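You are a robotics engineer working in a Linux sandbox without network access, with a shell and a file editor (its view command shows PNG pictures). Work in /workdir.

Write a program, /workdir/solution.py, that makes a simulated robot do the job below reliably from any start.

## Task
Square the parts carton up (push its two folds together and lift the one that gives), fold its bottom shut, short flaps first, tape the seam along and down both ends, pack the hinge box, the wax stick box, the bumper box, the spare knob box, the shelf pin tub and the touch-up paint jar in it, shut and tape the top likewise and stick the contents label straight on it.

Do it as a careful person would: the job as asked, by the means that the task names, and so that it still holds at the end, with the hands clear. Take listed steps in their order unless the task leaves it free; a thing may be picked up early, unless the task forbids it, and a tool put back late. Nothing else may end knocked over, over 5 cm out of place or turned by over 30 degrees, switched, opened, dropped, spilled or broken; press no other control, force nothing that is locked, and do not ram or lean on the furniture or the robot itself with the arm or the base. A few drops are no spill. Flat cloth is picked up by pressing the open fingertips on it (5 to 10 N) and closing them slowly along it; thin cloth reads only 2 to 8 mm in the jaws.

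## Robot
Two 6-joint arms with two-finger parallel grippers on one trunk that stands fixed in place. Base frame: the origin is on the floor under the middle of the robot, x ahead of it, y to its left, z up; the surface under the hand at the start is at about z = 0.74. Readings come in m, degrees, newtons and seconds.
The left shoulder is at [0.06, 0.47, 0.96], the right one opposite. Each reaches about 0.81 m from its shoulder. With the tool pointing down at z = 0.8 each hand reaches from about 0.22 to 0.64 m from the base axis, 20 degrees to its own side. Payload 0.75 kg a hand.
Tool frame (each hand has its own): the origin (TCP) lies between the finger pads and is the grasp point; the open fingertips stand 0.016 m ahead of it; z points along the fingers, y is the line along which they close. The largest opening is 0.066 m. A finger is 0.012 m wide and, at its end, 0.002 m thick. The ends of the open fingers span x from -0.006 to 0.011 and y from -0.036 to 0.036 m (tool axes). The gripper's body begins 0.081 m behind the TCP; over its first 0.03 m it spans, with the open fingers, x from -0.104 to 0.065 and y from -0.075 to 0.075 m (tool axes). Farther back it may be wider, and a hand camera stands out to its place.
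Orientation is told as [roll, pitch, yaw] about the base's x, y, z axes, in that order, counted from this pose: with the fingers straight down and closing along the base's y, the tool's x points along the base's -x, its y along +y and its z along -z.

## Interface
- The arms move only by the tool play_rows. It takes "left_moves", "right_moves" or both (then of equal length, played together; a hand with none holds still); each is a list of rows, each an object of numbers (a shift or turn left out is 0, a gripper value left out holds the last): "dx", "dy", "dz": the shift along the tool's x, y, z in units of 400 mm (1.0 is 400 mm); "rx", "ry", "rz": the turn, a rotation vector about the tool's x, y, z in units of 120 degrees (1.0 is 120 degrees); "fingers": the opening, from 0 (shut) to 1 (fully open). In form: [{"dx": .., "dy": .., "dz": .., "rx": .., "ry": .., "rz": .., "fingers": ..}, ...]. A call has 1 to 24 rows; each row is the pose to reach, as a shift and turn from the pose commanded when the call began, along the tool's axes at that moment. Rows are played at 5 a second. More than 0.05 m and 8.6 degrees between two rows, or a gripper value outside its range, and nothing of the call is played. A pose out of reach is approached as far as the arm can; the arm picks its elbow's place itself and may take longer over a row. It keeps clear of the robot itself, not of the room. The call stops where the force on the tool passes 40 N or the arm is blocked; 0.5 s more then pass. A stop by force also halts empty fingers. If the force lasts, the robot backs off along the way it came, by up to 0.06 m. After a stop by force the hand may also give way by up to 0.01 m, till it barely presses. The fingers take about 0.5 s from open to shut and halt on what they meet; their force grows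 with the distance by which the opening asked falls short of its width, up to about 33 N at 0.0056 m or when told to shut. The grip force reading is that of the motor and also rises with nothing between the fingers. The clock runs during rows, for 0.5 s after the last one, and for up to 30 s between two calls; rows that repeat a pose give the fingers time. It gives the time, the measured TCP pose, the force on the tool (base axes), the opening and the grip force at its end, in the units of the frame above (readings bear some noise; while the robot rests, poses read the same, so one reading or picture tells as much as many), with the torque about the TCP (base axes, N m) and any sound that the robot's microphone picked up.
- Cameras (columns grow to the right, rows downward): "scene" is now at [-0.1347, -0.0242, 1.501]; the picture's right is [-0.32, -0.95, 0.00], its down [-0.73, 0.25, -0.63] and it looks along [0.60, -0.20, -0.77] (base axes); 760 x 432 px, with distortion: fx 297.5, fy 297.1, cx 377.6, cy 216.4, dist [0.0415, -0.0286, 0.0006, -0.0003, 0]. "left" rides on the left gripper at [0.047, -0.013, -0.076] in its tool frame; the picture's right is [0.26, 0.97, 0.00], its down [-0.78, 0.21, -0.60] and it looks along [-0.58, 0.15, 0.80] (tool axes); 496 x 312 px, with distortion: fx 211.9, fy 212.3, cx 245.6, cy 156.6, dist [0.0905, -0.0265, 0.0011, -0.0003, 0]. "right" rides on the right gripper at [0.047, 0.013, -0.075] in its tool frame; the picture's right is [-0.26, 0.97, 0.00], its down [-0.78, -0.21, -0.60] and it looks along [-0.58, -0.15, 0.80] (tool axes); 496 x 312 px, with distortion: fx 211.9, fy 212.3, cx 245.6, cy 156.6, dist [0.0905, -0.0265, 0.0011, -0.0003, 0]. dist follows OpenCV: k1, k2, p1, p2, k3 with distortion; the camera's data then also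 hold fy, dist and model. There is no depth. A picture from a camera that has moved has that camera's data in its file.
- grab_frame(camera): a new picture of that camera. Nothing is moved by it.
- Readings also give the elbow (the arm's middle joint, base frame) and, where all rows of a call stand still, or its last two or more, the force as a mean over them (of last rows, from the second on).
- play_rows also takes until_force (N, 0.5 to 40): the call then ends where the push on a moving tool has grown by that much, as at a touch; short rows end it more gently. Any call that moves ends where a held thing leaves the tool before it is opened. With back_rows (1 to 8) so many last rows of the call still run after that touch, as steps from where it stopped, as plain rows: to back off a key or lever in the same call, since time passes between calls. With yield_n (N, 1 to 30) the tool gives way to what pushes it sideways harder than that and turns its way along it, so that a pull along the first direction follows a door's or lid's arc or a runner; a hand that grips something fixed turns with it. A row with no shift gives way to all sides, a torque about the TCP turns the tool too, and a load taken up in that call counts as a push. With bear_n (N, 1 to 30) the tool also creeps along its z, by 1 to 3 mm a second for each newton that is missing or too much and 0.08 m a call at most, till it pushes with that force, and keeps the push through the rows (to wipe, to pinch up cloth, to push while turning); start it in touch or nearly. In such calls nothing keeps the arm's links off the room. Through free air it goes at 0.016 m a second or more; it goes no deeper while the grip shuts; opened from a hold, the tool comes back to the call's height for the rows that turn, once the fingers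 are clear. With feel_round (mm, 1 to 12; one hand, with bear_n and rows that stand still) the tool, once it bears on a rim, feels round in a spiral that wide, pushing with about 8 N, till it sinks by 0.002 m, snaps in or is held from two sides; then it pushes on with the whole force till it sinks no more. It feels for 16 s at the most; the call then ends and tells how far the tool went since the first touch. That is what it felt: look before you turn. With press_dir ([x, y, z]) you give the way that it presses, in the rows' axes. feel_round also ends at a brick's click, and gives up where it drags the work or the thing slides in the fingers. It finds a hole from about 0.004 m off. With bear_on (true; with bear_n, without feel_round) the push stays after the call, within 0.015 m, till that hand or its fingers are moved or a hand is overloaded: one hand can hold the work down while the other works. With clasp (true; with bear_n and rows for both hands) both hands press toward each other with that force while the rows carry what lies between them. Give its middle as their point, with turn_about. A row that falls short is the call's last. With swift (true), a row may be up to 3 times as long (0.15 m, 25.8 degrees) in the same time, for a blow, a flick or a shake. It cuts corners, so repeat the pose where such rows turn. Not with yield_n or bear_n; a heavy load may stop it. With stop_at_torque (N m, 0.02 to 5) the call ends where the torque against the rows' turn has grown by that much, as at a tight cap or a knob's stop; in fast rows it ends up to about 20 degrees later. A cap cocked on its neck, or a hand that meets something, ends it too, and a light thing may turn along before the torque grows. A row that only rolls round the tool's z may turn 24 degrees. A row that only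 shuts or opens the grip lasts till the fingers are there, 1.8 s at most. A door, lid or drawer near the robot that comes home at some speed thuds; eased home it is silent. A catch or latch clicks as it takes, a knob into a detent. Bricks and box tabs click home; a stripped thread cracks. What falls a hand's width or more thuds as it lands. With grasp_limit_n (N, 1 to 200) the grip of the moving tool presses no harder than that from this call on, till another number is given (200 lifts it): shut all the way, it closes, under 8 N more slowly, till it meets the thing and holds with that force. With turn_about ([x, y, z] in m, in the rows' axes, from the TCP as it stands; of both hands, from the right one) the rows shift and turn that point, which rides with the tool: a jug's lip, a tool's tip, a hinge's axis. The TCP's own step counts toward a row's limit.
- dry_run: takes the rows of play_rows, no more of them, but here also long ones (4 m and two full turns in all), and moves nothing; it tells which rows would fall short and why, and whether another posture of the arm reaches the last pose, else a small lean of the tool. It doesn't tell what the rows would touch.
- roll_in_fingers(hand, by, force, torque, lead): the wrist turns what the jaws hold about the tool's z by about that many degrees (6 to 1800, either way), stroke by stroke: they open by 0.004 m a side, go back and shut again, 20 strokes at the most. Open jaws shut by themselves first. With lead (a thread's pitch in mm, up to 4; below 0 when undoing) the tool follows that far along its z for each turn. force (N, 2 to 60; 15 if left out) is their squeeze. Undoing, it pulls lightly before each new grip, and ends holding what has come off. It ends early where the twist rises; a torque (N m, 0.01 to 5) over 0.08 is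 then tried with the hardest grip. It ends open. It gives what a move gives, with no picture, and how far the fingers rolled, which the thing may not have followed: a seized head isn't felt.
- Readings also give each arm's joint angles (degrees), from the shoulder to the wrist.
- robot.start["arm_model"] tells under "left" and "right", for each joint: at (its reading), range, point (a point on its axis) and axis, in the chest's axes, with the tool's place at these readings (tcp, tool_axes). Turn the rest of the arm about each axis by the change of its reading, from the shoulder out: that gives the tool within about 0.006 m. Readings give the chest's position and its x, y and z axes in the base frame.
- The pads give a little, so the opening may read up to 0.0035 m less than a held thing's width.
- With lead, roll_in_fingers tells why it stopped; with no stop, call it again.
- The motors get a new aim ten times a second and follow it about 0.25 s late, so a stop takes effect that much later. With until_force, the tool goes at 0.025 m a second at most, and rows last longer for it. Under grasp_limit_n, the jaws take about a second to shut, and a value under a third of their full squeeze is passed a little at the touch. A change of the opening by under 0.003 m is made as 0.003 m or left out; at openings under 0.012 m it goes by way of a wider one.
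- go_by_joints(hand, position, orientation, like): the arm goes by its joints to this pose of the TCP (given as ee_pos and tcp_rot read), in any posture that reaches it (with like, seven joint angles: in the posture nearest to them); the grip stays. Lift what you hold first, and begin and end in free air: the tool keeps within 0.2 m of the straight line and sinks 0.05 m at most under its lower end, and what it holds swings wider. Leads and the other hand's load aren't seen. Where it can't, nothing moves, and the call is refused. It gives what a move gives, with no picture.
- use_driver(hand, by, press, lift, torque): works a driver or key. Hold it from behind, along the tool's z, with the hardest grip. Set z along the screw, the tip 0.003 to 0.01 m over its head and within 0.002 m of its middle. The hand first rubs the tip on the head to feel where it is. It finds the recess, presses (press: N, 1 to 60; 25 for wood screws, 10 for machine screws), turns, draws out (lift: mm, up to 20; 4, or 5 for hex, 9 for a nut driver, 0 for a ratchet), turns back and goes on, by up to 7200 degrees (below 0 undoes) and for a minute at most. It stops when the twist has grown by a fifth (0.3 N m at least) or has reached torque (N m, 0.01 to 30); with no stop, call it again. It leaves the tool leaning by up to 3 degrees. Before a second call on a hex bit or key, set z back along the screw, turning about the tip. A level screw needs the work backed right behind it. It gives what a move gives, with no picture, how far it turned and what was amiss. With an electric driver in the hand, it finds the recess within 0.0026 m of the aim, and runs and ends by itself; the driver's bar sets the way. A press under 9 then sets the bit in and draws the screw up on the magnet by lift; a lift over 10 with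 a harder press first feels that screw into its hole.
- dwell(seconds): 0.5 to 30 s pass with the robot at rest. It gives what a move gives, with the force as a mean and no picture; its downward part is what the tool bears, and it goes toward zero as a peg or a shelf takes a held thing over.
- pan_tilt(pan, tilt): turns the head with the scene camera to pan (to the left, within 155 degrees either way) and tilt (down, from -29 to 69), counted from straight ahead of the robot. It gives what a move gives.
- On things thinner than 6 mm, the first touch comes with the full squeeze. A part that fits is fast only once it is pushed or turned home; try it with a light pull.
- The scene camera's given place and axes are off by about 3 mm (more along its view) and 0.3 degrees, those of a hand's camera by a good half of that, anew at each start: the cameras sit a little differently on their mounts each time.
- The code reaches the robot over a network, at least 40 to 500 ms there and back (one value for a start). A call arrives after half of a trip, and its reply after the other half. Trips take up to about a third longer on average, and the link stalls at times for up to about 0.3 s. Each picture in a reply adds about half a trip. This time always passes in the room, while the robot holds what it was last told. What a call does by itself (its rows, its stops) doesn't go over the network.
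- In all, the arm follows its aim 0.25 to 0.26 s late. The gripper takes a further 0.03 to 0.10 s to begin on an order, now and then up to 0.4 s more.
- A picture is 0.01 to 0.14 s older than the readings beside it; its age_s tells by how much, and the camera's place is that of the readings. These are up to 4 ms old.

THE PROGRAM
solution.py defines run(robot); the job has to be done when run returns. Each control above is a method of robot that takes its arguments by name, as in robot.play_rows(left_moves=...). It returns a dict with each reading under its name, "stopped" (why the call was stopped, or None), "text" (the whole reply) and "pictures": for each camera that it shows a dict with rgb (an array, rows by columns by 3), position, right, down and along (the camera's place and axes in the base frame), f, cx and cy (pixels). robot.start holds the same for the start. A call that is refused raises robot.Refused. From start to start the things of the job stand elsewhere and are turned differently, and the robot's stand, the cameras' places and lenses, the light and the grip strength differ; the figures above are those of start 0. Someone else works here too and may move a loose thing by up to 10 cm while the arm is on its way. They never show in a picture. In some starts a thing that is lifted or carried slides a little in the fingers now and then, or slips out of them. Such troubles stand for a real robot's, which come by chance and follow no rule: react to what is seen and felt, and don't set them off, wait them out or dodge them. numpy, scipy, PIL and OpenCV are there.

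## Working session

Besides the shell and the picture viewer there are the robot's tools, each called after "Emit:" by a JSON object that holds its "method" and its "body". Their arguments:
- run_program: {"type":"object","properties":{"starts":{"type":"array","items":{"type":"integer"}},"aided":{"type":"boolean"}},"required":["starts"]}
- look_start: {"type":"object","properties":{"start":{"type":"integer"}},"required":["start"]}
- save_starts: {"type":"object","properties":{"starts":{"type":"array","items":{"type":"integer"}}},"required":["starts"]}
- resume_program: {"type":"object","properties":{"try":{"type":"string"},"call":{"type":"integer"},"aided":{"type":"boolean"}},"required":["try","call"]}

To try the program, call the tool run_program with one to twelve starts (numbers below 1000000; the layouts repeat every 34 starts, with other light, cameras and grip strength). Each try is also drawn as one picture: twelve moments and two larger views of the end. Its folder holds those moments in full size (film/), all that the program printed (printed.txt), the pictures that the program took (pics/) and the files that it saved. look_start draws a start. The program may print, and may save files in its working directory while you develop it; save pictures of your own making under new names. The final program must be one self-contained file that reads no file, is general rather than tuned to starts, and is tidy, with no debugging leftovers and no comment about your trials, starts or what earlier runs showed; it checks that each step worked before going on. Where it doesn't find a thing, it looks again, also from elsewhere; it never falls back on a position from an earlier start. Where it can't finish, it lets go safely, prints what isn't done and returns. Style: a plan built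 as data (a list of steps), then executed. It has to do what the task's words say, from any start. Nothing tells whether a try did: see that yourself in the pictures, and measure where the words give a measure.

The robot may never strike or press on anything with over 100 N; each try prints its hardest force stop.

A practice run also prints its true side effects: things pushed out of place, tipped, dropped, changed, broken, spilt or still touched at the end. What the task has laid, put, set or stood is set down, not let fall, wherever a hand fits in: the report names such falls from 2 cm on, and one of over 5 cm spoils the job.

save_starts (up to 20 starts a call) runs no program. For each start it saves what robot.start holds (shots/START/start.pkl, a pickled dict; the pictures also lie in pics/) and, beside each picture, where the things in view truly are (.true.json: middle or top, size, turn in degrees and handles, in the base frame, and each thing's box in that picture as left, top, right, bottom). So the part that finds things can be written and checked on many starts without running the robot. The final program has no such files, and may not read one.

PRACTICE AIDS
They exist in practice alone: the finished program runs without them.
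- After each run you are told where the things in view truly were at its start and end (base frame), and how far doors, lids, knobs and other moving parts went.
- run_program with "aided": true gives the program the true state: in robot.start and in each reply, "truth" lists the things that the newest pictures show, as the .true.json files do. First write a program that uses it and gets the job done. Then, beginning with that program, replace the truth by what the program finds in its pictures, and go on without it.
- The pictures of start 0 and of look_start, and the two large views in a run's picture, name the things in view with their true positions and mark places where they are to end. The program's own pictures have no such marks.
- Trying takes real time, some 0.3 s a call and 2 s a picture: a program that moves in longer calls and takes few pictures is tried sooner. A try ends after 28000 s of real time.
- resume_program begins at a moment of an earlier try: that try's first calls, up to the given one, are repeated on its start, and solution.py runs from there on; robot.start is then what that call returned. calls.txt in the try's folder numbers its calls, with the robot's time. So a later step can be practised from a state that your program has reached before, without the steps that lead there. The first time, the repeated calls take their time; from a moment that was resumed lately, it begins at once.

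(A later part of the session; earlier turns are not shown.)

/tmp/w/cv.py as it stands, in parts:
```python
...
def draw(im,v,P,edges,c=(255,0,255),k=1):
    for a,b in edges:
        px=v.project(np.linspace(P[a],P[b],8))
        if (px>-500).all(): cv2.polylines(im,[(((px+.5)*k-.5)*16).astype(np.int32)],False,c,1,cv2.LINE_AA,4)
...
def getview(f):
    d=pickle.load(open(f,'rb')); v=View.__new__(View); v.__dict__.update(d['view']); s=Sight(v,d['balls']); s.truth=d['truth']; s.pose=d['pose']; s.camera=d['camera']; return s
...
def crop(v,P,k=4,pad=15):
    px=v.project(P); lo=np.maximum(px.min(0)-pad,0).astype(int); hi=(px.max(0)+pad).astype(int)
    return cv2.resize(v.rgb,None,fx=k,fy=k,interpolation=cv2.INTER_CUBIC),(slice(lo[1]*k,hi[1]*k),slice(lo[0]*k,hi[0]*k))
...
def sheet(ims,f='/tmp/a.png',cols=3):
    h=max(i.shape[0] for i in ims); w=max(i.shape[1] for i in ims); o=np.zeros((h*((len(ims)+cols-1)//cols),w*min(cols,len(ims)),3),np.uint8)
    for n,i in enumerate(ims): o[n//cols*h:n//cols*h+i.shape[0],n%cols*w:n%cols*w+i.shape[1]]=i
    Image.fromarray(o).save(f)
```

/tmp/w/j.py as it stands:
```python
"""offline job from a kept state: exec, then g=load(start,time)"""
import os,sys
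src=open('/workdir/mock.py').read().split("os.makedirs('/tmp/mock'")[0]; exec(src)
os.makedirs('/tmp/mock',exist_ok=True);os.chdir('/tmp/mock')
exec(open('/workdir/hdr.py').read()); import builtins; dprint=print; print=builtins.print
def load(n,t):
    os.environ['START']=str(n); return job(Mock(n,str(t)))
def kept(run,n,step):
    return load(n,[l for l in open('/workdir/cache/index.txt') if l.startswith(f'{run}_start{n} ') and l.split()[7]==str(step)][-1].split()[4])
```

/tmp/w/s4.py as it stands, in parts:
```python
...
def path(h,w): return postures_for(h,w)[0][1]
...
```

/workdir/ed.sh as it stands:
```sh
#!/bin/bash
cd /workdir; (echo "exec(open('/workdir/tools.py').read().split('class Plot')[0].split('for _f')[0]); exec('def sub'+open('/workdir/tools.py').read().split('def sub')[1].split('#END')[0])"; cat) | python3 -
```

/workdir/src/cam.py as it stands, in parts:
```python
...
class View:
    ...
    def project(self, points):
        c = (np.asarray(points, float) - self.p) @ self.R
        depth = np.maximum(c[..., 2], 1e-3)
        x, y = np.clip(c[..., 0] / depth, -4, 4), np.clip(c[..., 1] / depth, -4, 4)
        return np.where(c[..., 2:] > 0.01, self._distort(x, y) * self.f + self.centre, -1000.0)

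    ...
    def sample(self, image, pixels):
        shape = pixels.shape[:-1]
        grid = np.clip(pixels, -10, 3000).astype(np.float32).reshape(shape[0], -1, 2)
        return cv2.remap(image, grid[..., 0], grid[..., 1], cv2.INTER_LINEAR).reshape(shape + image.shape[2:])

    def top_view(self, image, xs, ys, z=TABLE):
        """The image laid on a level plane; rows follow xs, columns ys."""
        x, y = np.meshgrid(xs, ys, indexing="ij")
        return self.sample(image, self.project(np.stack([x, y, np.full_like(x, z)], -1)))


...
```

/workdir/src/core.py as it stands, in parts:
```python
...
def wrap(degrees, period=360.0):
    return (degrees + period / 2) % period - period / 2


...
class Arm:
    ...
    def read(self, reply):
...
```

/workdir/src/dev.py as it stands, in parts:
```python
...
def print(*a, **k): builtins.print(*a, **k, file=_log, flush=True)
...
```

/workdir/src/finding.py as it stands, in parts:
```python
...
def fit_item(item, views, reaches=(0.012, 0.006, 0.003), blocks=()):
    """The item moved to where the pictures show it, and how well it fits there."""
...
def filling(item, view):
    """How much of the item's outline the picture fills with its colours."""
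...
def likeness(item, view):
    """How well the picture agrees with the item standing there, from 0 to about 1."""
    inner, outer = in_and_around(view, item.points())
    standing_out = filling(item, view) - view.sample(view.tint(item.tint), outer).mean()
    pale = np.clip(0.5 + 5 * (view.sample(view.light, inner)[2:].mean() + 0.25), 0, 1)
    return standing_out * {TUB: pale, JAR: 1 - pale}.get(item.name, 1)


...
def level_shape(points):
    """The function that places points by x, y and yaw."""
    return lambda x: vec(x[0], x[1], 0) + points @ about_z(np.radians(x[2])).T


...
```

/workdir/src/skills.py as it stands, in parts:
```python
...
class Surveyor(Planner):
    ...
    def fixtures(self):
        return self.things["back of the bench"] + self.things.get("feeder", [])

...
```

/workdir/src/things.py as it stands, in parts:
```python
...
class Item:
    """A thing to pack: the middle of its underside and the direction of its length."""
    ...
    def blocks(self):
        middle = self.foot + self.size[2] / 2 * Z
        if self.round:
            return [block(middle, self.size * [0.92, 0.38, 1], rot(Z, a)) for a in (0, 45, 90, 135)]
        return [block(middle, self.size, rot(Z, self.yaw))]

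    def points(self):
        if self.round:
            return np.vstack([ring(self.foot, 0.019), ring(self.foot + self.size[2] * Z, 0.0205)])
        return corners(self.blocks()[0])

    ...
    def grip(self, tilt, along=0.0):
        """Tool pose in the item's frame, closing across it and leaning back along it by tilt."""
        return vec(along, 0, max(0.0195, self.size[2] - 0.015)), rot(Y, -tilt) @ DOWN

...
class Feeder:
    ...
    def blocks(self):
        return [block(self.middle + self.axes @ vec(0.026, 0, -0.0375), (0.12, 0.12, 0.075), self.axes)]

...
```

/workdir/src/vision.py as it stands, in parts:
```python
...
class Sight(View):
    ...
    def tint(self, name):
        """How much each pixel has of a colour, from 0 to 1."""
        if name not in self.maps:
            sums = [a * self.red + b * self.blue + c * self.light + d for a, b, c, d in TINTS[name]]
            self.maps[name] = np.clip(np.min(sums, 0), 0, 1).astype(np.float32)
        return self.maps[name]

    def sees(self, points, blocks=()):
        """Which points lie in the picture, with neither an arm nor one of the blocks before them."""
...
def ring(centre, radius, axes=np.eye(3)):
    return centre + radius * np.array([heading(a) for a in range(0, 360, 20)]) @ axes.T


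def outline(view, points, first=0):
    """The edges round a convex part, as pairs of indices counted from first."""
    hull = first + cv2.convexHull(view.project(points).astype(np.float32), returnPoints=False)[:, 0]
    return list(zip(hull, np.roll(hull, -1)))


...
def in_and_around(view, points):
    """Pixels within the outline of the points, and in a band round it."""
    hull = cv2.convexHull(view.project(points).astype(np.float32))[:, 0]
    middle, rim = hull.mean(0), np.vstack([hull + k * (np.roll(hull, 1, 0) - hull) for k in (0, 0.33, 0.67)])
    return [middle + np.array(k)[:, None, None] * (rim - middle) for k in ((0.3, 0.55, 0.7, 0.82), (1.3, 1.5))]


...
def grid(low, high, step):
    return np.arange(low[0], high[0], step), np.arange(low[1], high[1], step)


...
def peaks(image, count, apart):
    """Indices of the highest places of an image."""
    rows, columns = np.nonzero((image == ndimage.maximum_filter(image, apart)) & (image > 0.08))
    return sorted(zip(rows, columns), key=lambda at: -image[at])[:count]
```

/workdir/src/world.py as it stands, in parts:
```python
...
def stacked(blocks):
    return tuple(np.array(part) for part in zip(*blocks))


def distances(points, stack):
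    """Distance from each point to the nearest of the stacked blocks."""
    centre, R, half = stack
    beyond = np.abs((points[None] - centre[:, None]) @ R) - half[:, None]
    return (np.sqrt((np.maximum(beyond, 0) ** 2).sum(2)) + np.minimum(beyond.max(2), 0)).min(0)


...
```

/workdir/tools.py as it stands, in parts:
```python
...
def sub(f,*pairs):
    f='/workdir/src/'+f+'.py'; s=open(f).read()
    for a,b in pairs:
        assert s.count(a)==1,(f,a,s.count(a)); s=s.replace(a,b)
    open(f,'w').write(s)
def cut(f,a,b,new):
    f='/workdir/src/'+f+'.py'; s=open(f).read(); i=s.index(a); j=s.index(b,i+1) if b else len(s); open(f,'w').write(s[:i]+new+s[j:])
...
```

View /tmp/a.png

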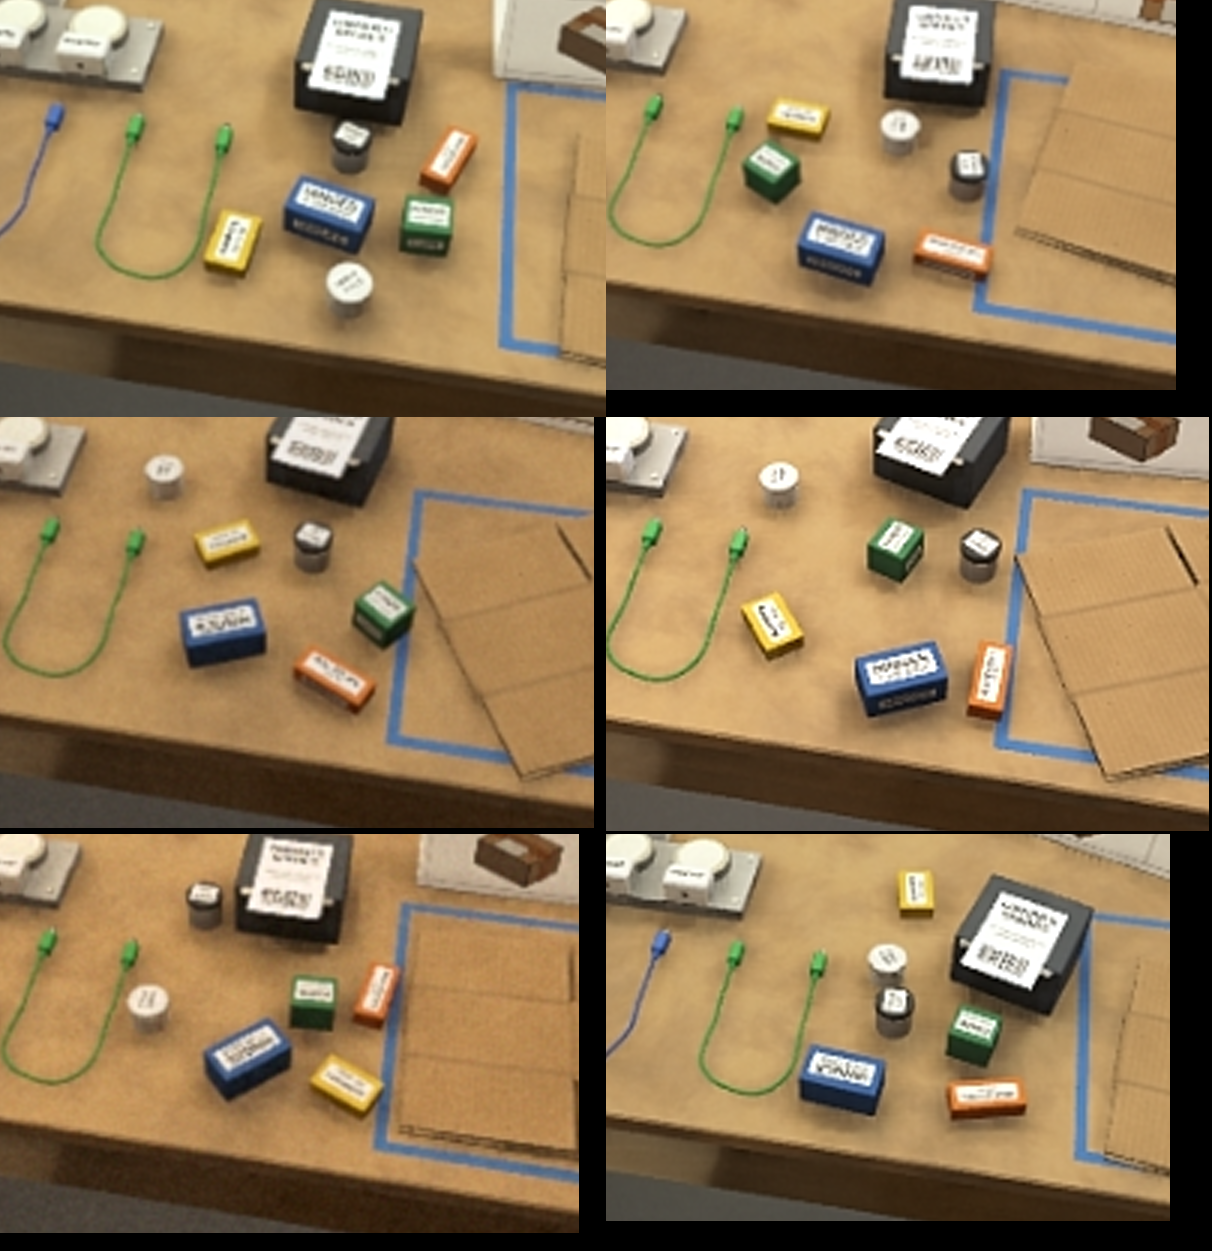

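```bash
cd /workdir && cat > /tmp/w/t21.py <<'E'
exec(open('/tmp/w/cv.py').read())
for n,s in ((14,1),(14,3),(7,1),(7,5),(9,6),(11,6),(15,6),(5,7)):
    g=kept('085',n,s); print(n,s,'mark',g.mark[:2].round(3),'feeder',g.feeder.middle[:2].round(3),round(g.feeder.yaw),{k.split()[0]:(*i.foot[:2].round(3).tolist(),round(i.yaw)) for k,i in g.items.items()})
E
python3 /tmp/w/t21.py; for s in 9 11 15; do echo "## $s";  sed -n '/^== 7/,$p' runs/085_start$s/log.txt | cut -c1-170 | grep -v "see [hbs]" | head -8; done; grep -n "jar\|wax\|^==" runs/085_start7/log.txt | head -24
```

```text
14 1 mark [ 0.48  -0.344] feeder [0.586 0.048] -4 {'hinge': (0.419, 0.051, 79), 'wax': (0.517, -0.061, 159), 'bumper': (0.378, 0.138, -7), 'spare': (0.422, -0.044, 88), 'shelf': (0.338, 0.023, 0), 'touch-up': (0.414, 0.075, 0)}
14 3 mark [ 0.48  -0.344] feeder [0.586 0.048] -4 {'hinge': (0.419, 0.051, 79), 'wax': (0.517, -0.061, 159), 'bumper': (0.34, 0.315, 0), 'spare': (0.422, -0.044, 88), 'shelf': (0.34, 0.5, 0), 'touch-up': (0.414, 0.075, 0)}
7 1 mark [ 0.478 -0.245] feeder [0.599 0.054] 2 {'hinge': (0.346, 0.118, 81), 'wax': (0.413, -0.605, 1), 'bumper': (0.519, 0.2, 83), 'spare': (0.431, 0.21, 157), 'shelf': (0.512, 0.083, 0), 'touch-up': (0.474, -0.582, 0)}
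7 5 mark [ 0.478 -0.245] feeder [0.599 0.054] 2 {'hinge': (0.385, 0.32, 0), 'wax': (0.413, -0.605, 1), 'bumper': (0.34, 0.6, 0), 'spare': (0.34, 0.41, 0), 'shelf': (0.475, 0.32, 0), 'touch-up': (0.474, -0.582, 0)}
9 6 mark [ 0.48  -0.247] feeder [0.639 0.085] -11 {'hinge': (0.46, 0.32, 0), 'wax': (0.373, -0.61, 181), 'bumper': (0.34, 0.41, 0), 'spare': (0.43, 0.405, 0), 'shelf': (0.37, 0.315, 0), 'touch-up': (0.34, 0.6, 0)}
11 6 mark [ 0.478 -0.246] feeder [0.642 0.085] -18 {'hinge': (0.34, 0.41, 0), 'wax': (0.407, -0.565, -2), 'bumper': (0.385, 0.32, 0), 'spare': (0.34, 0.6, 0), 'shelf': (0.46, 0.32, 0), 'touch-up': (0.535, 0.32, 0)}
15 6 mark [ 0.482 -0.246] feeder [0.591 0.103] 0 {'hinge': (0.475, 0.32, 0), 'wax': (0.46, 0.41, 0), 'bumper': (0.34, 0.41, 0), 'spare': (0.34, 0.6, 0), 'shelf': (0.385, 0.32, 0), 'touch-up': (0.457, -0.593, 0)}
5 7 mark [ 0.479 -0.347] feeder [ 0.518 -0.041] -17 {'hinge': (0.34, 0.495, 0), 'wax': (0.34, 0.685, 0), 'bumper': (0.445, 0.315, 0), 'spare': (0.46, 0.595, 0), 'shelf': (0.4, 0.4, 0), 'touch-up': (0.34, 0.315, 0)}
## 9
== 7 set the items aside t=308 real 406
Trouble: the right hand finds no grip on the wax stick box
#175 see wax stick box [   8. -646.] -63 [0.64 1.  ]
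#175 see touch-up paint jar [ 0. -3.] 0 [0.64 0.86]
Trouble: the right hand finds no grip on the wax stick box
#182 see wax stick box [   8. -646.] -63 [0.65 1.  ]
#182 see touch-up paint jar [-1. -4.] 0 [0.76 0.86]
Trouble: the right hand finds no grip on the wax stick box
## 11
== 7 set the items aside t=329 real 396
Trouble: the right hand finds no grip on the wax stick box
#167 see wax stick box [-1.  1.] -0 [0.65 0.99]
#167 see touch-up paint jar [ -68. -870.] 0 [0.54 0.92]
Trouble: the right hand finds no grip on the wax stick box
#174 see wax stick box [-1.  1.] -0 [0.65 0.99]
#174 see touch-up paint jar [ -69. -870.] 0 [0.58 0.91]
Trouble: the right hand finds no grip on the wax stick box
## 15
== 7 set the items aside t=341 real 414
Trouble: the right hand finds no grip on the touch-up paint jar
#194 see wax stick box [4. 3.] 0 [0.72 0.82]
#194 see touch-up paint jar [-122. -797.] 0 [0.38 0.85]
Trouble: the right hand finds no grip on the touch-up paint jar
#201 see wax stick box [4. 3.] 1 [0.75 0.81]
#201 see touch-up paint jar [-116. -793.] 0 [0.43 0.83]
Trouble: the right hand finds no grip on the touch-up paint jar
1:== 0 calibrate the arms and cameras t=0 real 0
4:== 1 find the things t=100 real 81
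7:#67 see wax stick box [  48. -611.] -81 [ 0.6 -1. ]
11:#67 see touch-up paint jar [  14. -583.] 0 [ 0.4 -1. ]
15:== 2 set the items aside t=135 real 199
20:#94 see wax stick box [  48. -611.] -81 [0.59 1.  ]
24:#94 see touch-up paint jar [-0. -1.] 0 [0.4  0.85]
26:== 3 set the items aside t=170 real 256
31:#111 see wax stick box [  48. -611.] -81 [0.59 1.  ]
34:#111 see touch-up paint jar [  15. -584.] 0 [0.47 0.85]
36:== 4 set the items aside t=201 real 310
41:#132 see wax stick box [  47. -611.] -81 [0.59 1.  ]
43:#132 see touch-up paint jar [  15. -584.] 0 [0.46 0.84]
45:== 5 set the items aside t=240 real 339
50:#150 see wax stick box [  48. -611.] -81 [0.59 1.  ]
51:#150 see touch-up paint jar [  15. -583.] 0 [0.51 0.86]
53:== 6 set the items aside t=272 real 363
55:#161 see touch-up paint jar [  19. -583.] 0 [0.14 0.82]
58:Trouble: the fingers missed the touch-up paint jar
60:#169 see wax stick box [  51. -598.] -83 [0.59 0.75]
64:#169 see touch-up paint jar [  16. -575.] 0 [0.54 0.83]
66:#177 see touch-up paint jar [  63. -681.] 0 [0.13 0.83]
69:Trouble: the fingers missed the touch-up paint jar
71:#185 see wax stick box [  49. -599.] -83 [0.55 0.76]
```

```bash
cd /workdir && cat > /tmp/w/t22.py <<'E'
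exec(open('/tmp/w/cv.py').read())
import glob
ims=[]
for run,n in (('085',0),('085',4),('085',5),('085',8),('085',10),('084',1)):
  for nm in (JAR,TUB):
    best=[]
    for f in sorted(glob.glob(f'/workdir/runs/{run}_start{n}/views/*l.pkl'))[8:]:
        d=pickle.load(open(f,'rb'))
        if nm in d['truth']:
            c=np.array(d['truth'][nm]['centre']); best.append((np.linalg.norm(c-d['view']['p']),f))
    if not best: continue
    v=getview(min(best)[1]); c=v.truth[nm]['centre']; it=Item(nm,vec(c[0],c[1],c[2]-ITEMS[nm][1][2]/2),0)
    im,sl=crop(v,it.points(),2,15); ims.append(im[sl][:220,:220])
sheet(ims,cols=6)
E
python3 /tmp/w/t22.py
```

```text
(no output)
```

View /tmp/a.png

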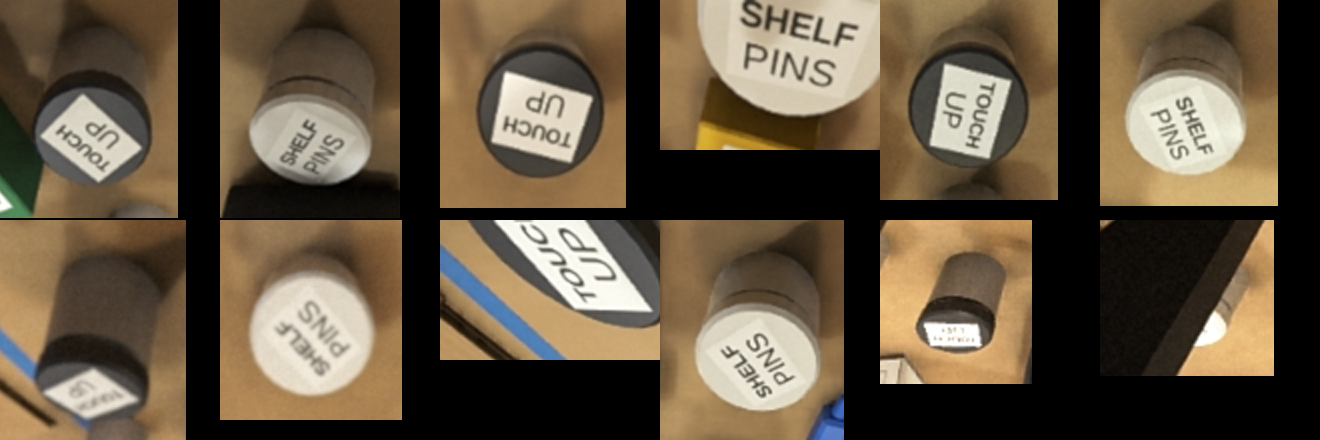

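```bash
cd /workdir && cat > /tmp/w/t23.py <<'E'
exec(open('/tmp/w/cv.py').read())
import glob,re
rows={JAR:[],TUB:[]}
for d in sorted(glob.glob('/workdir/runs/08[45]_start*')):
    log=open(d+'/log.txt').read()
    for nm in rows:
        for n in re.findall(r'#(\d+) see '+nm,log)[::2]:
            fs=glob.glob(f'{d}/views/{int(n):04d}*.pkl')
            if not fs: continue
            v=getview(fs[0])
            if nm not in v.truth or v.truth[nm]['tilt']>5: continue
            c=v.truth[nm]['centre']; it=Item(nm,vec(c[0],c[1],TABLE),0)
            if c[2]>.7625 or v.sees(it.points()).mean()<.8: continue
            it,share=fit_item(it,[v]); top=it.foot+it.size[2]*Z
            m=[v.sample(v.light,v.project(ring(top,r))).mean() for r in (.004,.008,.0175)]
            inner,outer=in_and_around(v,it.points())
            rows[nm].append([v.camera=='scene',share,*m,(m[0]+m[1])/2-m[2],filling(it,v),v.sample(v.tint(it.tint),outer).mean(),np.linalg.norm((it.foot-c)[:2])*1000])
for nm,r in rows.items():
    r=np.array(r)
    for sc in (1,0):
        s=r[r[:,0]==sc,1:]; print(nm,sc,len(s),'share m4 m8 rim contrast fill ring err'); print(np.percentile(s,[0,5,50,95,100],axis=0).round(2))
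E
python3 /tmp/w/t23.py
```

```text
touch-up paint jar 1 68 share m4 m8 rim contrast fill ring err
[[ 0.64  0.33  0.32 -0.48  0.47  0.85  0.    0.79]
 [ 0.68  0.37  0.35 -0.46  0.55  0.88  0.    1.1 ]
 [ 1.    0.42  0.43 -0.29  0.72  0.92  0.13  2.07]
 [ 1.    0.46  0.47 -0.12  0.84  0.96  0.55  3.42]
 [ 1.    0.47  0.5  -0.09  0.89  0.97  0.56  4.41]]
touch-up paint jar 0 22 share m4 m8 rim contrast fill ring err
[[ 0.56  0.14  0.22 -0.69  0.74  0.85  0.02  0.51]
 [ 0.57  0.16  0.23 -0.68  0.76  0.87  0.04  1.03]
 [ 0.75  0.26  0.32 -0.55  0.85  0.94  0.31  1.91]
 [ 0.91  0.41  0.45 -0.39  0.92  0.99  0.6   3.42]
 [ 0.98  0.41  0.46 -0.39  0.95  0.99  0.61  3.48]]
shelf pin tub 1 66 share m4 m8 rim contrast fill ring err
[[ 0.8   0.14  0.18  0.19 -0.06  0.87  0.    0.22]
 [ 0.85  0.3   0.35  0.24 -0.04  0.89  0.01  0.42]
 [ 1.    0.38  0.43  0.37  0.03  0.95  0.14  2.73]
 [ 1.    0.46  0.48  0.45  0.13  0.99  0.24  5.22]
 [ 1.    0.49  0.5   0.47  0.18  0.99  0.3   8.2 ]]
shelf pin tub 0 13 share m4 m8 rim contrast fill ring err
[[ 0.46  0.17  0.2   0.24 -0.18  0.78  0.02  0.29]
 [ 0.5   0.18  0.21  0.27 -0.17  0.79  0.02  0.38]
 [ 0.68  0.22  0.27  0.39 -0.11  0.91  0.1   1.84]
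 [ 0.86  0.42  0.47  0.54 -0.07  1.    0.26  2.64]
 [ 0.94  0.5   0.53  0.62 -0.06  1.    0.28  2.68]]
```

```bash
cd /workdir && ./ed.sh <<'E'
cut('finding','def likeness(item, view):','def level_shape(points):','''def likeness(item, view):
    """How well the picture agrees with the item standing there, from 0 to about 1."""
    around = view.sample(view.tint(item.tint), in_and_around(view, item.points())[1]).mean()
    if not item.round:
        return filling(item, view) - around
    label, rim = (view.sample(view.light, view.project(ring(item.foot + item.size[2] * Z, r))).mean() for r in (0.006, 0.0175))
    lid = np.clip(0.5 + 3 * label, 0, 1) * np.clip(0.5 + (4 if item.name == TUB else -4) * (rim - 0.05), 0, 1)
    return (filling(item, view) - (1 if item.name == TUB else 0.5) * around) * (0.2 + 0.8 * lid)


def find_item(name, view, low, high, blocks):
    """The likeliest place of an item between two corners of the bench, clear of the blocks, and how sure that is."""
    sample = Item(name, np.zeros(3), 0)
    xs, ys = grid(low, high, 0.004)
    tint, level = ("white", sample.size[2]) if sample.round else (sample.tint, sample.size[2] / 2)
    top = view.top_view(view.tint(tint), xs, ys, TABLE + level)
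    blobs = cv2.GaussianBlur(top, (0, 0), 3) - 0.8 * cv2.GaussianBlur(top, (0, 0), 9)

    def is_free(item):
        return distances(item.blocks()[0][0][None], stacked(blocks))[0] > 0.012 and view.sees(item.points(), blocks).mean() > 0.2

    def climb(item, turns):
        for step in (0.013, 0.007, 0.004):
            item = max((Item(name, item.foot + vec(dx, dy, 0), item.yaw + turn * step / 0.013) for turn in turns
                        for dx in (-step, 0, step) for dy in (-step, 0, step)), key=lambda guess: likeness(guess, view))
        return item

    options = [(0.0, sample)]
    places = (vec(xs[i], ys[j], TABLE) for i, j in peaks(blobs, 40, 9))
    for place in [place for place in places if is_free(Item(name, place, 0))][:12 if sample.round else 4]:
        for yaw in [0] if sample.round else range(0, 180, 45):
            guess = climb(Item(name, place, yaw), [0] if sample.round else (-14, 0, 14))
            if likeness(guess, view) > max(0.2, 0.8 * options[-1][0]):
                fitted, share = fit_item(guess, [view], blocks=blocks)
                if is_free(fitted):
                    options = sorted(options + [(share * likeness(fitted, view), fitted)], key=lambda option: option[0])
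    return options[-1][::-1]


''')
E
cat > /tmp/w/t24.py <<'E'
exec(open('/tmp/w/cv.py').read())
import glob,re,sys,time
part=int(sys.argv[1]); res={}
for d in sorted(glob.glob('/workdir/runs/08[45]_start*'))[part::2]:
    log=open(d+'/log.txt').read(); run,n=d.split('/')[-1].split('_start')
    g=kept(run,int(n),1); exec(open('/workdir/src/finding.py').read())
    seen=sorted({int(k) for k in re.findall(r'#(\d+) see (?:hinge|wax|bumper|spare|shelf|touch)',log.split('== 13')[0])})
    sc=[k for k in seen if os.path.exists(f'{d}/views/{k:04d}s.pkl')]
    jobs=[(k,nm) for k in sc[:1]+sc[3:4]+sc[-1:] for nm in ITEMS]
    for nm in ITEMS: jobs+=[(int(k),nm) for k in re.findall(r'#(\d+) see '+nm+r'.*\n(?:.*grip.*\n)?#\d+ pick',log)]
    for k,nm in jobs:
        v=getview(glob.glob(f'{d}/views/{k:04d}*.pkl')[0])
        if nm not in v.truth: continue
        c=np.array(v.truth[nm]['centre']); t0=time.time()
        lo,hi=((.2,g.mark[1]-.05),(.72,.8)) if v.camera=='scene' else (c-.13,c+.13)
        it,sure=find_item(nm,v,lo,hi,g.fixtures()); e=np.linalg.norm((it.foot-c)[:2])*1000; a=0 if it.round else abs(wrap(it.yaw-v.truth[nm]['yaw'],90 if nm==KNOB else 180))
        res.setdefault((nm,v.camera=='scene'),[]).append((sure,e,a,time.time()-t0))
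        if e>9 or a>12 or sure<.3: print(run,n,k,v.camera,nm,c[:2],it.foot[:2].round(3),round(sure,2),round(e),round(a),flush=True)
for k,r in sorted(res.items()): r=np.array(r); print(k,len(r),'sure',np.percentile(r[:,0],[0,10,50]).round(2),'err',np.percentile(r[:,1],[50,90]).round(1),'t',r[:,3].mean().round(1))
E
(OMP_NUM_THREADS=1 python3 /tmp/w/t24.py 0 > /tmp/w/o0.txt 2>&1 & OMP_NUM_THREADS=1 python3 /tmp/w/t24.py 1 > /tmp/w/o1.txt 2>&1; wait); cat /tmp/w/o0.txt /tmp/w/o1.txt
```

```text
084 1 64 scene wax stick box [ 0.362 -0.093] [0.242 0.457] 0.32 563 4
084 1 179 scene wax stick box [ 0.362 -0.093] [0.236 0.449] 0.26 556 6
084 1 247 scene wax stick box [ 0.362 -0.093] [0.243 0.458] 0.31 563 5
084 1 247 scene spare knob box [0.402 0.404] [0.405 0.408] 0.64 5 16
084 18 223 scene spare knob box [0.415 0.404] [0.415 0.403] 0.78 1 16
084 18 547 left hinge box [0.293 0.399] [0.318 0.4  ] 0.5 25 0
084 3 249 scene spare knob box [0.474 0.648] [0.476 0.651] 0.8 4 12
084 3 534 left hinge box [0.34 0.36] [0.313 0.36 ] 0.52 27 0
084 3 166 left wax stick box [ 0.354 -0.054] [ 0.332 -0.045] 0.63 24 1
085 0 189 left shelf pin tub [0.502 0.003] [0.5   0.003] 0.2 2 0
085 16 67 scene bumper box [0.598 0.129] [0.6  0.13] 0.3 2 1
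085 16 188 scene touch-up paint jar [0.345 0.688] [0.36  0.489] 0.18 199 0
085 8 298 scene spare knob box [0.336 0.685] [0.34  0.686] 0.84 4 13
('bumper box', False) 16 sure [0.82 0.83 0.89] err [1.9 2.7] t 0.9
('bumper box', True) 27 sure [0.3  0.47 0.62] err [3.4 4.6] t 1.2
('hinge box', False) 11 sure [0.5  0.52 0.86] err [ 1.8 24.6] t 1.1
('hinge box', True) 27 sure [0.84 0.86 0.91] err [2.3 3.5] t 1.1
('shelf pin tub', False) 11 sure [0.2  0.41 0.49] err [1.9 2.7] t 0.2
('shelf pin tub', True) 27 sure [0.47 0.63 0.78] err [2.  3.9] t 0.7
('spare knob box', False) 14 sure [0.63 0.69 0.8 ] err [1.4 2.3] t 0.5
('spare knob box', True) 27 sure [0.59 0.75 0.81] err [2.3 4.6] t 1.1
('touch-up paint jar', False) 12 sure [0.39 0.43 0.58] err [2.4 2.7] t 0.2
('touch-up paint jar', True) 27 sure [0.18 0.46 0.79] err [1.8 3. ] t 0.8
('wax stick box', False) 10 sure [0.62 0.63 0.78] err [1.8 4.9] t 0.8
('wax stick box', True) 27 sure [0.26 0.43 0.65] err [  2.6 225.5] t 1.1
084 12 148 left shelf pin tub [0.502 0.039] [0.5   0.039] 0.29 2 0
084 2 155 scene wax stick box [0.299 0.639] [0.304 0.65 ] 0.47 12 7
084 2 201 scene wax stick box [0.299 0.639] [0.302 0.649] 0.46 10 13
084 2 201 scene spare knob box [ 0.537 -0.136] [ 0.544 -0.135] 0.56 7 13
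084 2 201 scene touch-up paint jar [0.432 0.358] [0.36  0.546] 0.53 201 0
085 13 163 scene spare knob box [0.342 0.684] [0.496 0.255] 0.05 456 18
085 15 222 scene spare knob box [0.339 0.598] [0.344 0.601] 0.82 6 13
085 4 202 scene wax stick box [0.343 0.634] [0.345 0.646] 0.52 12 21
085 7 161 right touch-up paint jar [0.46  0.001] [0. 0.] 0.0 460 0
085 7 177 right touch-up paint jar [0.46  0.001] [0. 0.] 0.0 460 0
085 7 195 right touch-up paint jar [0.46  0.001] [0. 0.] 0.0 460 0
085 7 210 right touch-up paint jar [0.46  0.001] [0. 0.] 0.0 460 0
085 7 227 right touch-up paint jar [0.46  0.001] [0. 0.] 0.0 460 0
085 9 126 scene shelf pin tub [0.372 0.317] [ 0.45  -0.004] 0.22 330 0
('bumper box', False) 15 sure [0.6  0.77 0.87] err [1.9 2.6] t 1.1
('bumper box', True) 27 sure [0.41 0.5  0.62] err [4.2 6.2] t 1.3
('hinge box', False) 13 sure [0.71 0.71 0.8 ] err [1.7 2.7] t 1.3
('hinge box', True) 27 sure [0.61 0.83 0.9 ] err [2.8 5.1] t 1.2
('shelf pin tub', False) 14 sure [0.29 0.37 0.55] err [1.8 2.5] t 0.2
('shelf pin tub', True) 27 sure [0.22 0.68 0.79] err [2.9 6. ] t 0.8
('spare knob box', False) 18 sure [0.57 0.62 0.7 ] err [1.4 2.1] t 0.7
('spare knob box', True) 27 sure [0.05 0.56 0.81] err [2.6 6.6] t 1.1
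('touch-up paint jar', False) 17 sure [0.   0.   0.59] err [  2.2 460. ] t 0.2
('touch-up paint jar', True) 27 sure [0.53 0.74 0.89] err [2.3 4.1] t 0.9
('wax stick box', False) 16 sure [0.61 0.72 0.88] err [1.6 2.3] t 0.8
('wax stick box', True) 27 sure [0.4  0.46 0.64] err [3.3 7.1] t 1.2
```

```bash
cd /workdir && ./ed.sh <<'E'
sub('finding',("[:12 if sample.round else 4]","[:12 if sample.round else 8]"),("(0, 0), 3) - 0.8","(0, 0), 3.5) - 0.8"))
E
cat > /tmp/w/t25.py <<'E'
exec(open('/tmp/w/cv.py').read())
import glob
ims=[]
for run,n,k,nm in (('084',1,64,WAX),('084',18,547,HINGES),('084',3,534,HINGES),('084',3,166,WAX),('085',0,189,TUB),('085',16,67,BUMPERS),('084',2,201,JAR),('085',16,188,JAR)):
    g=kept(run,n,1); exec(open('/workdir/src/finding.py').read())
    v=getview(glob.glob(f'/workdir/runs/{run}_start{n}/views/{k:04d}*.pkl')[0]); c=np.array(v.truth[nm]['centre'])
    lo,hi=((.2,g.mark[1]-.05),(.72,.8)) if v.camera=='scene' else (c-.13,c+.13)
    it,sure=find_item(nm,v,lo,hi,g.fixtures()); tr=Item(nm,vec(c[0],c[1],TABLE),v.truth[nm]['yaw']); ft,sh=fit_item(tr,[v])
    print(run,n,k,nm,((it.foot-c)[:2]*1000).round(),round(sure,2),'true',round(likeness(ft,v),2),round(sh,2),round(filling(ft,v),2))
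    k_=2 if v.camera!='scene' else 6
    im,sl=crop(v,tr.points(),k_,25 if k_==2 else 12); im=im.copy(); draw(im,v,it.points(),outline(v,it.points()),k=k_); ims.append(im[sl][:300,:330])
sheet(ims,cols=4)
E
python3 /tmp/w/t25.py
```

```text
084 1 64 wax stick box [-120.  550.] 0.32 true 0.39 0.72 0.39
084 18 547 hinge box [25.  1.] 0.5 true 0.97 0.94 0.99
084 3 534 hinge box [-27.  -0.] 0.52 true 0.93 0.72 0.98
084 3 166 wax stick box [-2. -0.] 0.9 true 0.95 0.93 0.99
085 0 189 shelf pin tub [-2.  0.] 0.2 true 0.33 0.61 0.84
085 16 67 bumper box [2. 1.] 0.3 true 0.59 0.5 0.61
084 2 201 touch-up paint jar [-72. 188.] 0.53 true 0.17 0.58 1.0
085 16 188 touch-up paint jar [  15. -199.] 0.18 true 0.12 0.0 1.0
```

View /tmp/a.png

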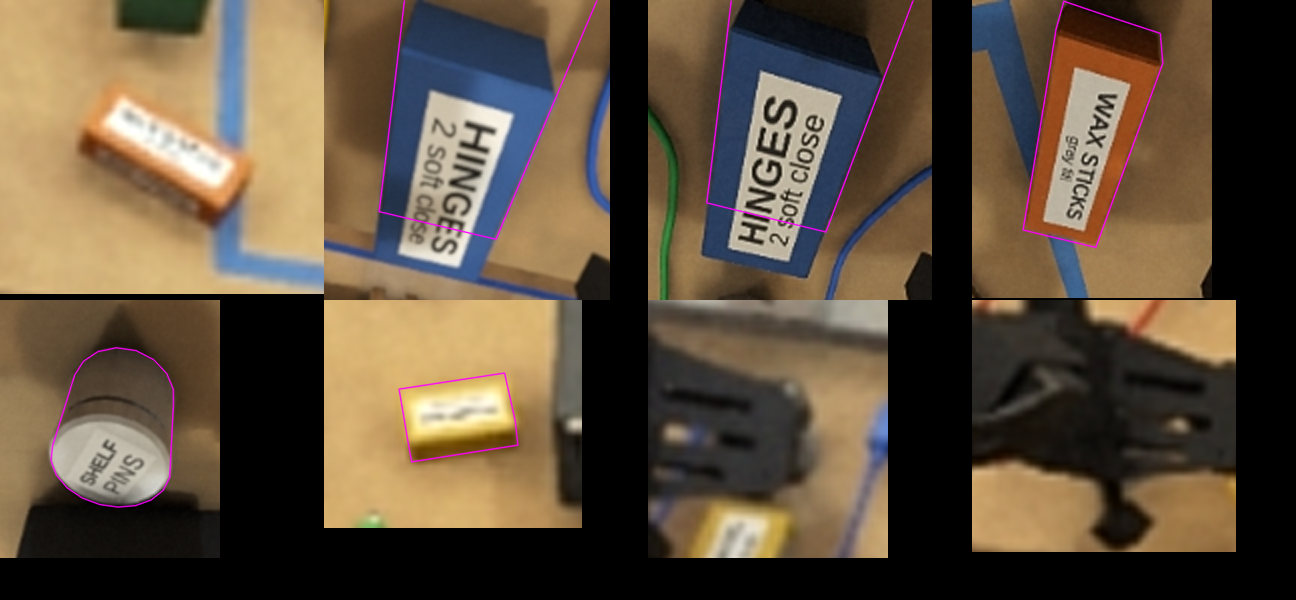

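```bash
cd /workdir && ./ed.sh <<'E'
cut('finding','def likeness(item, view):','def find_item(','''def likeness(item, view):
    """How well the picture agrees with the item standing there, from 0 to about 1. All have a white label on top."""
    around = view.sample(view.tint(item.tint), in_and_around(view, item.points())[1]).mean()
    label, rim = (view.sample(view.light, view.project(ring(item.foot + item.size[2] * Z, r))).mean() for r in (0.006, 0.0175))
    top = np.clip(0.5 + 3 * label, 0, 1)
    if not item.round:
        return (filling(item, view) - around) * (0.5 + 0.5 * top)
    top *= np.clip(0.5 + (4 if item.name == TUB else -4) * (rim - 0.05), 0, 1)
    return (filling(item, view) - 0.6 * around) * (0.2 + 0.8 * top)


''')
sub('finding',("""        for step in (0.013, 0.007, 0.004):
            item = max(""","""        for step in (0.013, 0.013, 0.013, 0.007, 0.004)[2 * item.round:]:
            item = max("""))
sub('skills',("""    def fixtures(self):
        return self.things["back of the bench"] + self.things.get("feeder", [])
""","""    def all_but(self, name):
        \"\"\"The blocks of the things that an item can neither be in nor on.\"\"\"
        return self.blocks((name, "robot", "bench", "label", "carton"))
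"""),("find_item(name, view, (0.2, -0.6), (0.72, 0.8), blocks=self.fixtures())","find_item(name, view, self.mark + vec(-0.18, -0.05, 0), (0.72, 0.8), self.all_but(name))"),
("known.foot + 0.13, blocks=self.fixtures())","known.foot + 0.13, self.all_but(known.name))"))
E
grep -n "fixtures" src/*.py
sed -i 's/lo,hi=((.2,g.mark\[1\]-.05)/lo,hi=((g.mark[0]-.18,g.mark[1]-.05)/; s/g.fixtures()/g.things["back of the bench"]+g.things["feeder"]/' /tmp/w/t24.py /tmp/w/t25.py
(OMP_NUM_THREADS=1 python3 /tmp/w/t24.py 0 > /tmp/w/o0.txt 2>&1 & OMP_NUM_THREADS=1 python3 /tmp/w/t24.py 1 > /tmp/w/o1.txt 2>&1; wait); cat /tmp/w/o0.txt /tmp/w/o1.txt | grep -v "085 7 "
```

```text
084 1 64 scene wax stick box [ 0.362 -0.093] [ 0.367 -0.094] 0.28 5 5
084 1 179 scene wax stick box [ 0.362 -0.093] [ 0.366 -0.093] 0.29 4 6
084 1 247 scene wax stick box [ 0.362 -0.093] [ 0.366 -0.094] 0.29 5 6
084 3 249 scene spare knob box [0.474 0.648] [0.476 0.651] 0.8 4 13
085 0 189 left shelf pin tub [0.502 0.003] [0.5   0.003] 0.26 2 0
085 14 67 scene touch-up paint jar [0.506 0.038] [ 0.418 -0.044] 0.25 120 0
085 14 94 scene touch-up paint jar [0.506 0.038] [ 0.418 -0.044] 0.22 120 0
085 16 67 scene bumper box [0.598 0.129] [0.6  0.13] 0.3 2 1
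085 16 188 scene touch-up paint jar [0.345 0.688] [ 0.461 -0.106] 0.21 802 0
('bumper box', False) 16 sure [0.75 0.8  0.87] err [1.9 2.7] t 1.8
('bumper box', True) 27 sure [0.3  0.46 0.62] err [3.4 4.6] t 4.4
('hinge box', False) 11 sure [0.52 0.58 0.72] err [1.4 2.3] t 2.5
('hinge box', True) 27 sure [0.74 0.8  0.92] err [2.3 3.4] t 4.9
('shelf pin tub', False) 11 sure [0.26 0.43 0.51] err [1.8 2.7] t 0.1
('shelf pin tub', True) 27 sure [0.48 0.71 0.86] err [2.  3.9] t 0.6
('spare knob box', False) 14 sure [0.62 0.68 0.8 ] err [1.4 2.3] t 1.1
('spare knob box', True) 27 sure [0.62 0.71 0.8 ] err [2.3 4. ] t 2.1
('touch-up paint jar', False) 12 sure [0.38 0.4  0.57] err [2.4 2.7] t 0.2
('touch-up paint jar', True) 27 sure [0.21 0.35 0.77] err [ 1.8 49.9] t 0.7
('wax stick box', False) 10 sure [0.64 0.73 0.82] err [1.8 2.4] t 1.9
('wax stick box', True) 27 sure [0.28 0.41 0.66] err [2.6 4.5] t 3.1
084 2 155 scene wax stick box [0.299 0.639] [0.302 0.648] 0.35 9 11
084 2 201 scene wax stick box [0.299 0.639] [0.298 0.649] 0.46 10 18
084 2 201 scene spare knob box [ 0.537 -0.136] [ 0.543 -0.137] 0.56 6 12
084 2 201 scene touch-up paint jar [0.432 0.358] [0.36  0.546] 0.51 201 0
085 10 531 left hinge box [0.341 0.313] [0.319 0.314] 0.59 22 0
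085 13 67 scene touch-up paint jar [0.329 0.069] [ 0.307 -0.076] 0.37 146 0
085 13 163 scene spare knob box [0.342 0.684] [0.494 0.187] 0.02 520 4
085 15 222 scene spare knob box [0.339 0.598] [0.344 0.601] 0.82 6 14
085 4 128 scene wax stick box [0.343 0.634] [0.346 0.644] 0.48 11 14
085 9 126 scene hinge box [0.46 0.32] [0.497 0.324] 0.23 37 21
085 9 126 scene shelf pin tub [0.372 0.317] [ 0.45  -0.004] 0.27 330 0
('bumper box', False) 15 sure [0.61 0.72 0.84] err [1.9 2.6] t 1.8
('bumper box', True) 27 sure [0.42 0.49 0.62] err [4.2 5.9] t 4.7
('hinge box', False) 13 sure [0.5  0.54 0.59] err [2.  3.1] t 2.3
('hinge box', True) 27 sure [0.23 0.75 0.9 ] err [3.  5.8] t 5.2
('shelf pin tub', False) 14 sure [0.36 0.43 0.58] err [1.8 2.5] t 0.2
('shelf pin tub', True) 27 sure [0.27 0.73 0.86] err [2.9 5.9] t 0.7
('spare knob box', False) 18 sure [0.58 0.62 0.69] err [1.4 2.2] t 1.2
('spare knob box', True) 27 sure [0.02 0.56 0.81] err [2.4 6.1] t 2.4
('touch-up paint jar', False) 17 sure [0.   0.   0.58] err [  2.2 460. ] t 0.2
('touch-up paint jar', True) 27 sure [0.37 0.7  0.88] err [2.4 4.3] t 0.8
('wax stick box', False) 16 sure [0.61 0.7  0.88] err [1.6 2.3] t 1.6
('wax stick box', True) 27 sure [0.35 0.44 0.64] err [3.4 6.7] t 2.9
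```

```bash
cd /workdir && ./ed.sh <<'E'
sub('finding',("""    label, rim = (view.sample(view.light, view.project(ring(item.foot + item.size[2] * Z, r))).mean() for r in (0.006, 0.0175))
    top = np.clip(0.5 + 3 * label, 0, 1)
""","""    label, rim = (view.sample(view.light, view.project(ring(item.foot + item.size[2] * Z, r))) for r in (0.007, 0.0175))
    top = np.clip(0.3 + 3 * np.sort(label)[-5], 0, 1)
"""),("(rim - 0.05)","(rim.mean() - 0.05)"))
cut('finding','    options = [(0.0, sample)]\n    places','    return options[-1][::-1]','''    options = [(0.0, sample)]
    guesses = [Item(name, vec(xs[i], ys[j], TABLE), yaw) for i, j in peaks(blobs, 40 if sample.round else 12, 7)
               for yaw in range(0, 1 if sample.round else 180, 30)]
    for guess in sorted(filter(is_free, guesses), key=lambda guess: -likeness(guess, view))[:8]:
        guess = climb(guess, [0] if sample.round else (-12, 0, 12))
        if likeness(guess, view) > max(0.2, 0.8 * options[-1][0]):
            fitted, share = fit_item(guess, [view], blocks=blocks)
            if is_free(fitted):
                options = sorted(options + [(share * likeness(fitted, view), fitted)], key=lambda option: option[0])
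''')
E
(OMP_NUM_THREADS=1 python3 /tmp/w/t24.py 0 > /tmp/w/o0.txt 2>&1 & OMP_NUM_THREADS=1 python3 /tmp/w/t24.py 1 > /tmp/w/o1.txt 2>&1; wait); cat /tmp/w/o0.txt /tmp/w/o1.txt | grep -v "085 7 "
```

```text
084 1 64 scene wax stick box [ 0.362 -0.093] [ 0.367 -0.093] 0.26 5 5
084 1 179 scene wax stick box [ 0.362 -0.093] [ 0.366 -0.093] 0.29 4 5
084 1 247 scene wax stick box [ 0.362 -0.093] [ 0.367 -0.094] 0.29 5 5
084 1 247 scene spare knob box [0.402 0.404] [0.405 0.408] 0.59 5 17
084 18 223 scene spare knob box [0.415 0.404] [0.415 0.403] 0.78 1 16
084 3 249 scene hinge box [0.34 0.36] [0.34  0.361] 0.43 1 49
084 3 249 scene spare knob box [0.474 0.648] [0.476 0.651] 0.8 4 13
085 0 124 scene bumper box [0.339 0.313] [0.481 0.539] 0.07 267 36
085 0 290 scene bumper box [0.339 0.313] [0.507 0.642] 0.07 370 26
085 14 201 scene bumper box [0.34  0.312] [0.49  0.564] 0.08 293 9
085 16 67 scene bumper box [0.598 0.129] [0.6  0.13] 0.3 2 1
085 16 188 scene touch-up paint jar [0.345 0.688] [ 0.463 -0.108] 0.19 805 0
('bumper box', False) 16 sure [0.81 0.83 0.89] err [1.9 2.7] t 1.6
('bumper box', True) 27 sure [0.07 0.21 0.58] err [  3.8 109.8] t 1.7
('hinge box', False) 11 sure [0.66 0.79 0.87] err [1.4 2.3] t 1.7
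('hinge box', True) 27 sure [0.43 0.84 0.92] err [2.3 3.2] t 1.9
('shelf pin tub', False) 11 sure [0.33 0.43 0.52] err [1.8 2.7] t 0.2
('shelf pin tub', True) 27 sure [0.48 0.71 0.84] err [2.  3.9] t 0.7
('spare knob box', False) 14 sure [0.62 0.67 0.8 ] err [1.4 2.3] t 1.5
('spare knob box', True) 27 sure [0.59 0.71 0.8 ] err [2.3 4.2] t 1.7
('touch-up paint jar', False) 12 sure [0.38 0.4  0.58] err [2.4 2.7] t 0.3
('touch-up paint jar', True) 27 sure [0.19 0.41 0.77] err [1.8 3.1] t 0.7
('wax stick box', False) 10 sure [0.64 0.75 0.85] err [1.8 2.4] t 1.6
('wax stick box', True) 27 sure [0.26 0.41 0.67] err [2.4 4.6] t 1.7
084 2 155 scene wax stick box [0.299 0.639] [0.302 0.648] 0.41 10 13
084 2 155 scene spare knob box [ 0.537 -0.136] [ 0.543 -0.135] 0.62 6 15
084 2 201 scene wax stick box [0.299 0.639] [0.303 0.649] 0.4 10 12
084 2 201 scene spare knob box [ 0.537 -0.136] [ 0.544 -0.135] 0.56 7 13
084 2 201 scene touch-up paint jar [0.432 0.358] [0.291 0.44 ] 0.14 163 0
085 10 193 scene bumper box [0.338 0.499] [0.482 0.635] 0.06 199 40
085 13 163 scene spare knob box [0.342 0.684] [0. 0.] 0.0 765 0
085 13 496 left hinge box [0.398 0.407] [0.361 0.406] 0.51 37 0
085 15 126 scene bumper box [0.337 0.411] [0.508 0.766] 0.07 394 66
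085 15 222 scene bumper box [0.337 0.411] [0.512 0.762] 0.06 392 64
085 9 67 scene spare knob box [ 0.445 -0.003] [ 0.457 -0.004] 0.45 12 35
085 9 126 scene hinge box [0.46 0.32] [0.464 0.32 ] 0.27 4 4
085 9 126 scene shelf pin tub [0.372 0.317] [ 0.45  -0.004] 0.27 330 0
('bumper box', False) 15 sure [0.59 0.77 0.87] err [1.9 2.6] t 1.4
('bumper box', True) 27 sure [0.06 0.07 0.61] err [  4.3 165.6] t 1.5
('hinge box', False) 13 sure [0.51 0.69 0.8 ] err [2.  3.1] t 1.4
('hinge box', True) 27 sure [0.27 0.81 0.9 ] err [3.  4.8] t 1.5
('shelf pin tub', False) 14 sure [0.36 0.43 0.59] err [1.8 2.5] t 0.2
('shelf pin tub', True) 27 sure [0.27 0.73 0.86] err [2.9 5.9] t 0.5
('spare knob box', False) 18 sure [0.58 0.62 0.69] err [1.4 2.2] t 1.4
('spare knob box', True) 27 sure [0.   0.56 0.83] err [2.5 6.9] t 1.4
('touch-up paint jar', False) 17 sure [0.   0.   0.58] err [  2.2 460. ] t 0.1
('touch-up paint jar', True) 27 sure [0.14 0.72 0.88] err [2.3 4.1] t 0.5
('wax stick box', False) 16 sure [0.61 0.71 0.88] err [1.6 2.3] t 1.4
('wax stick box', True) 27 sure [0.4  0.42 0.64] err [3.3 5.2] t 1.4
```

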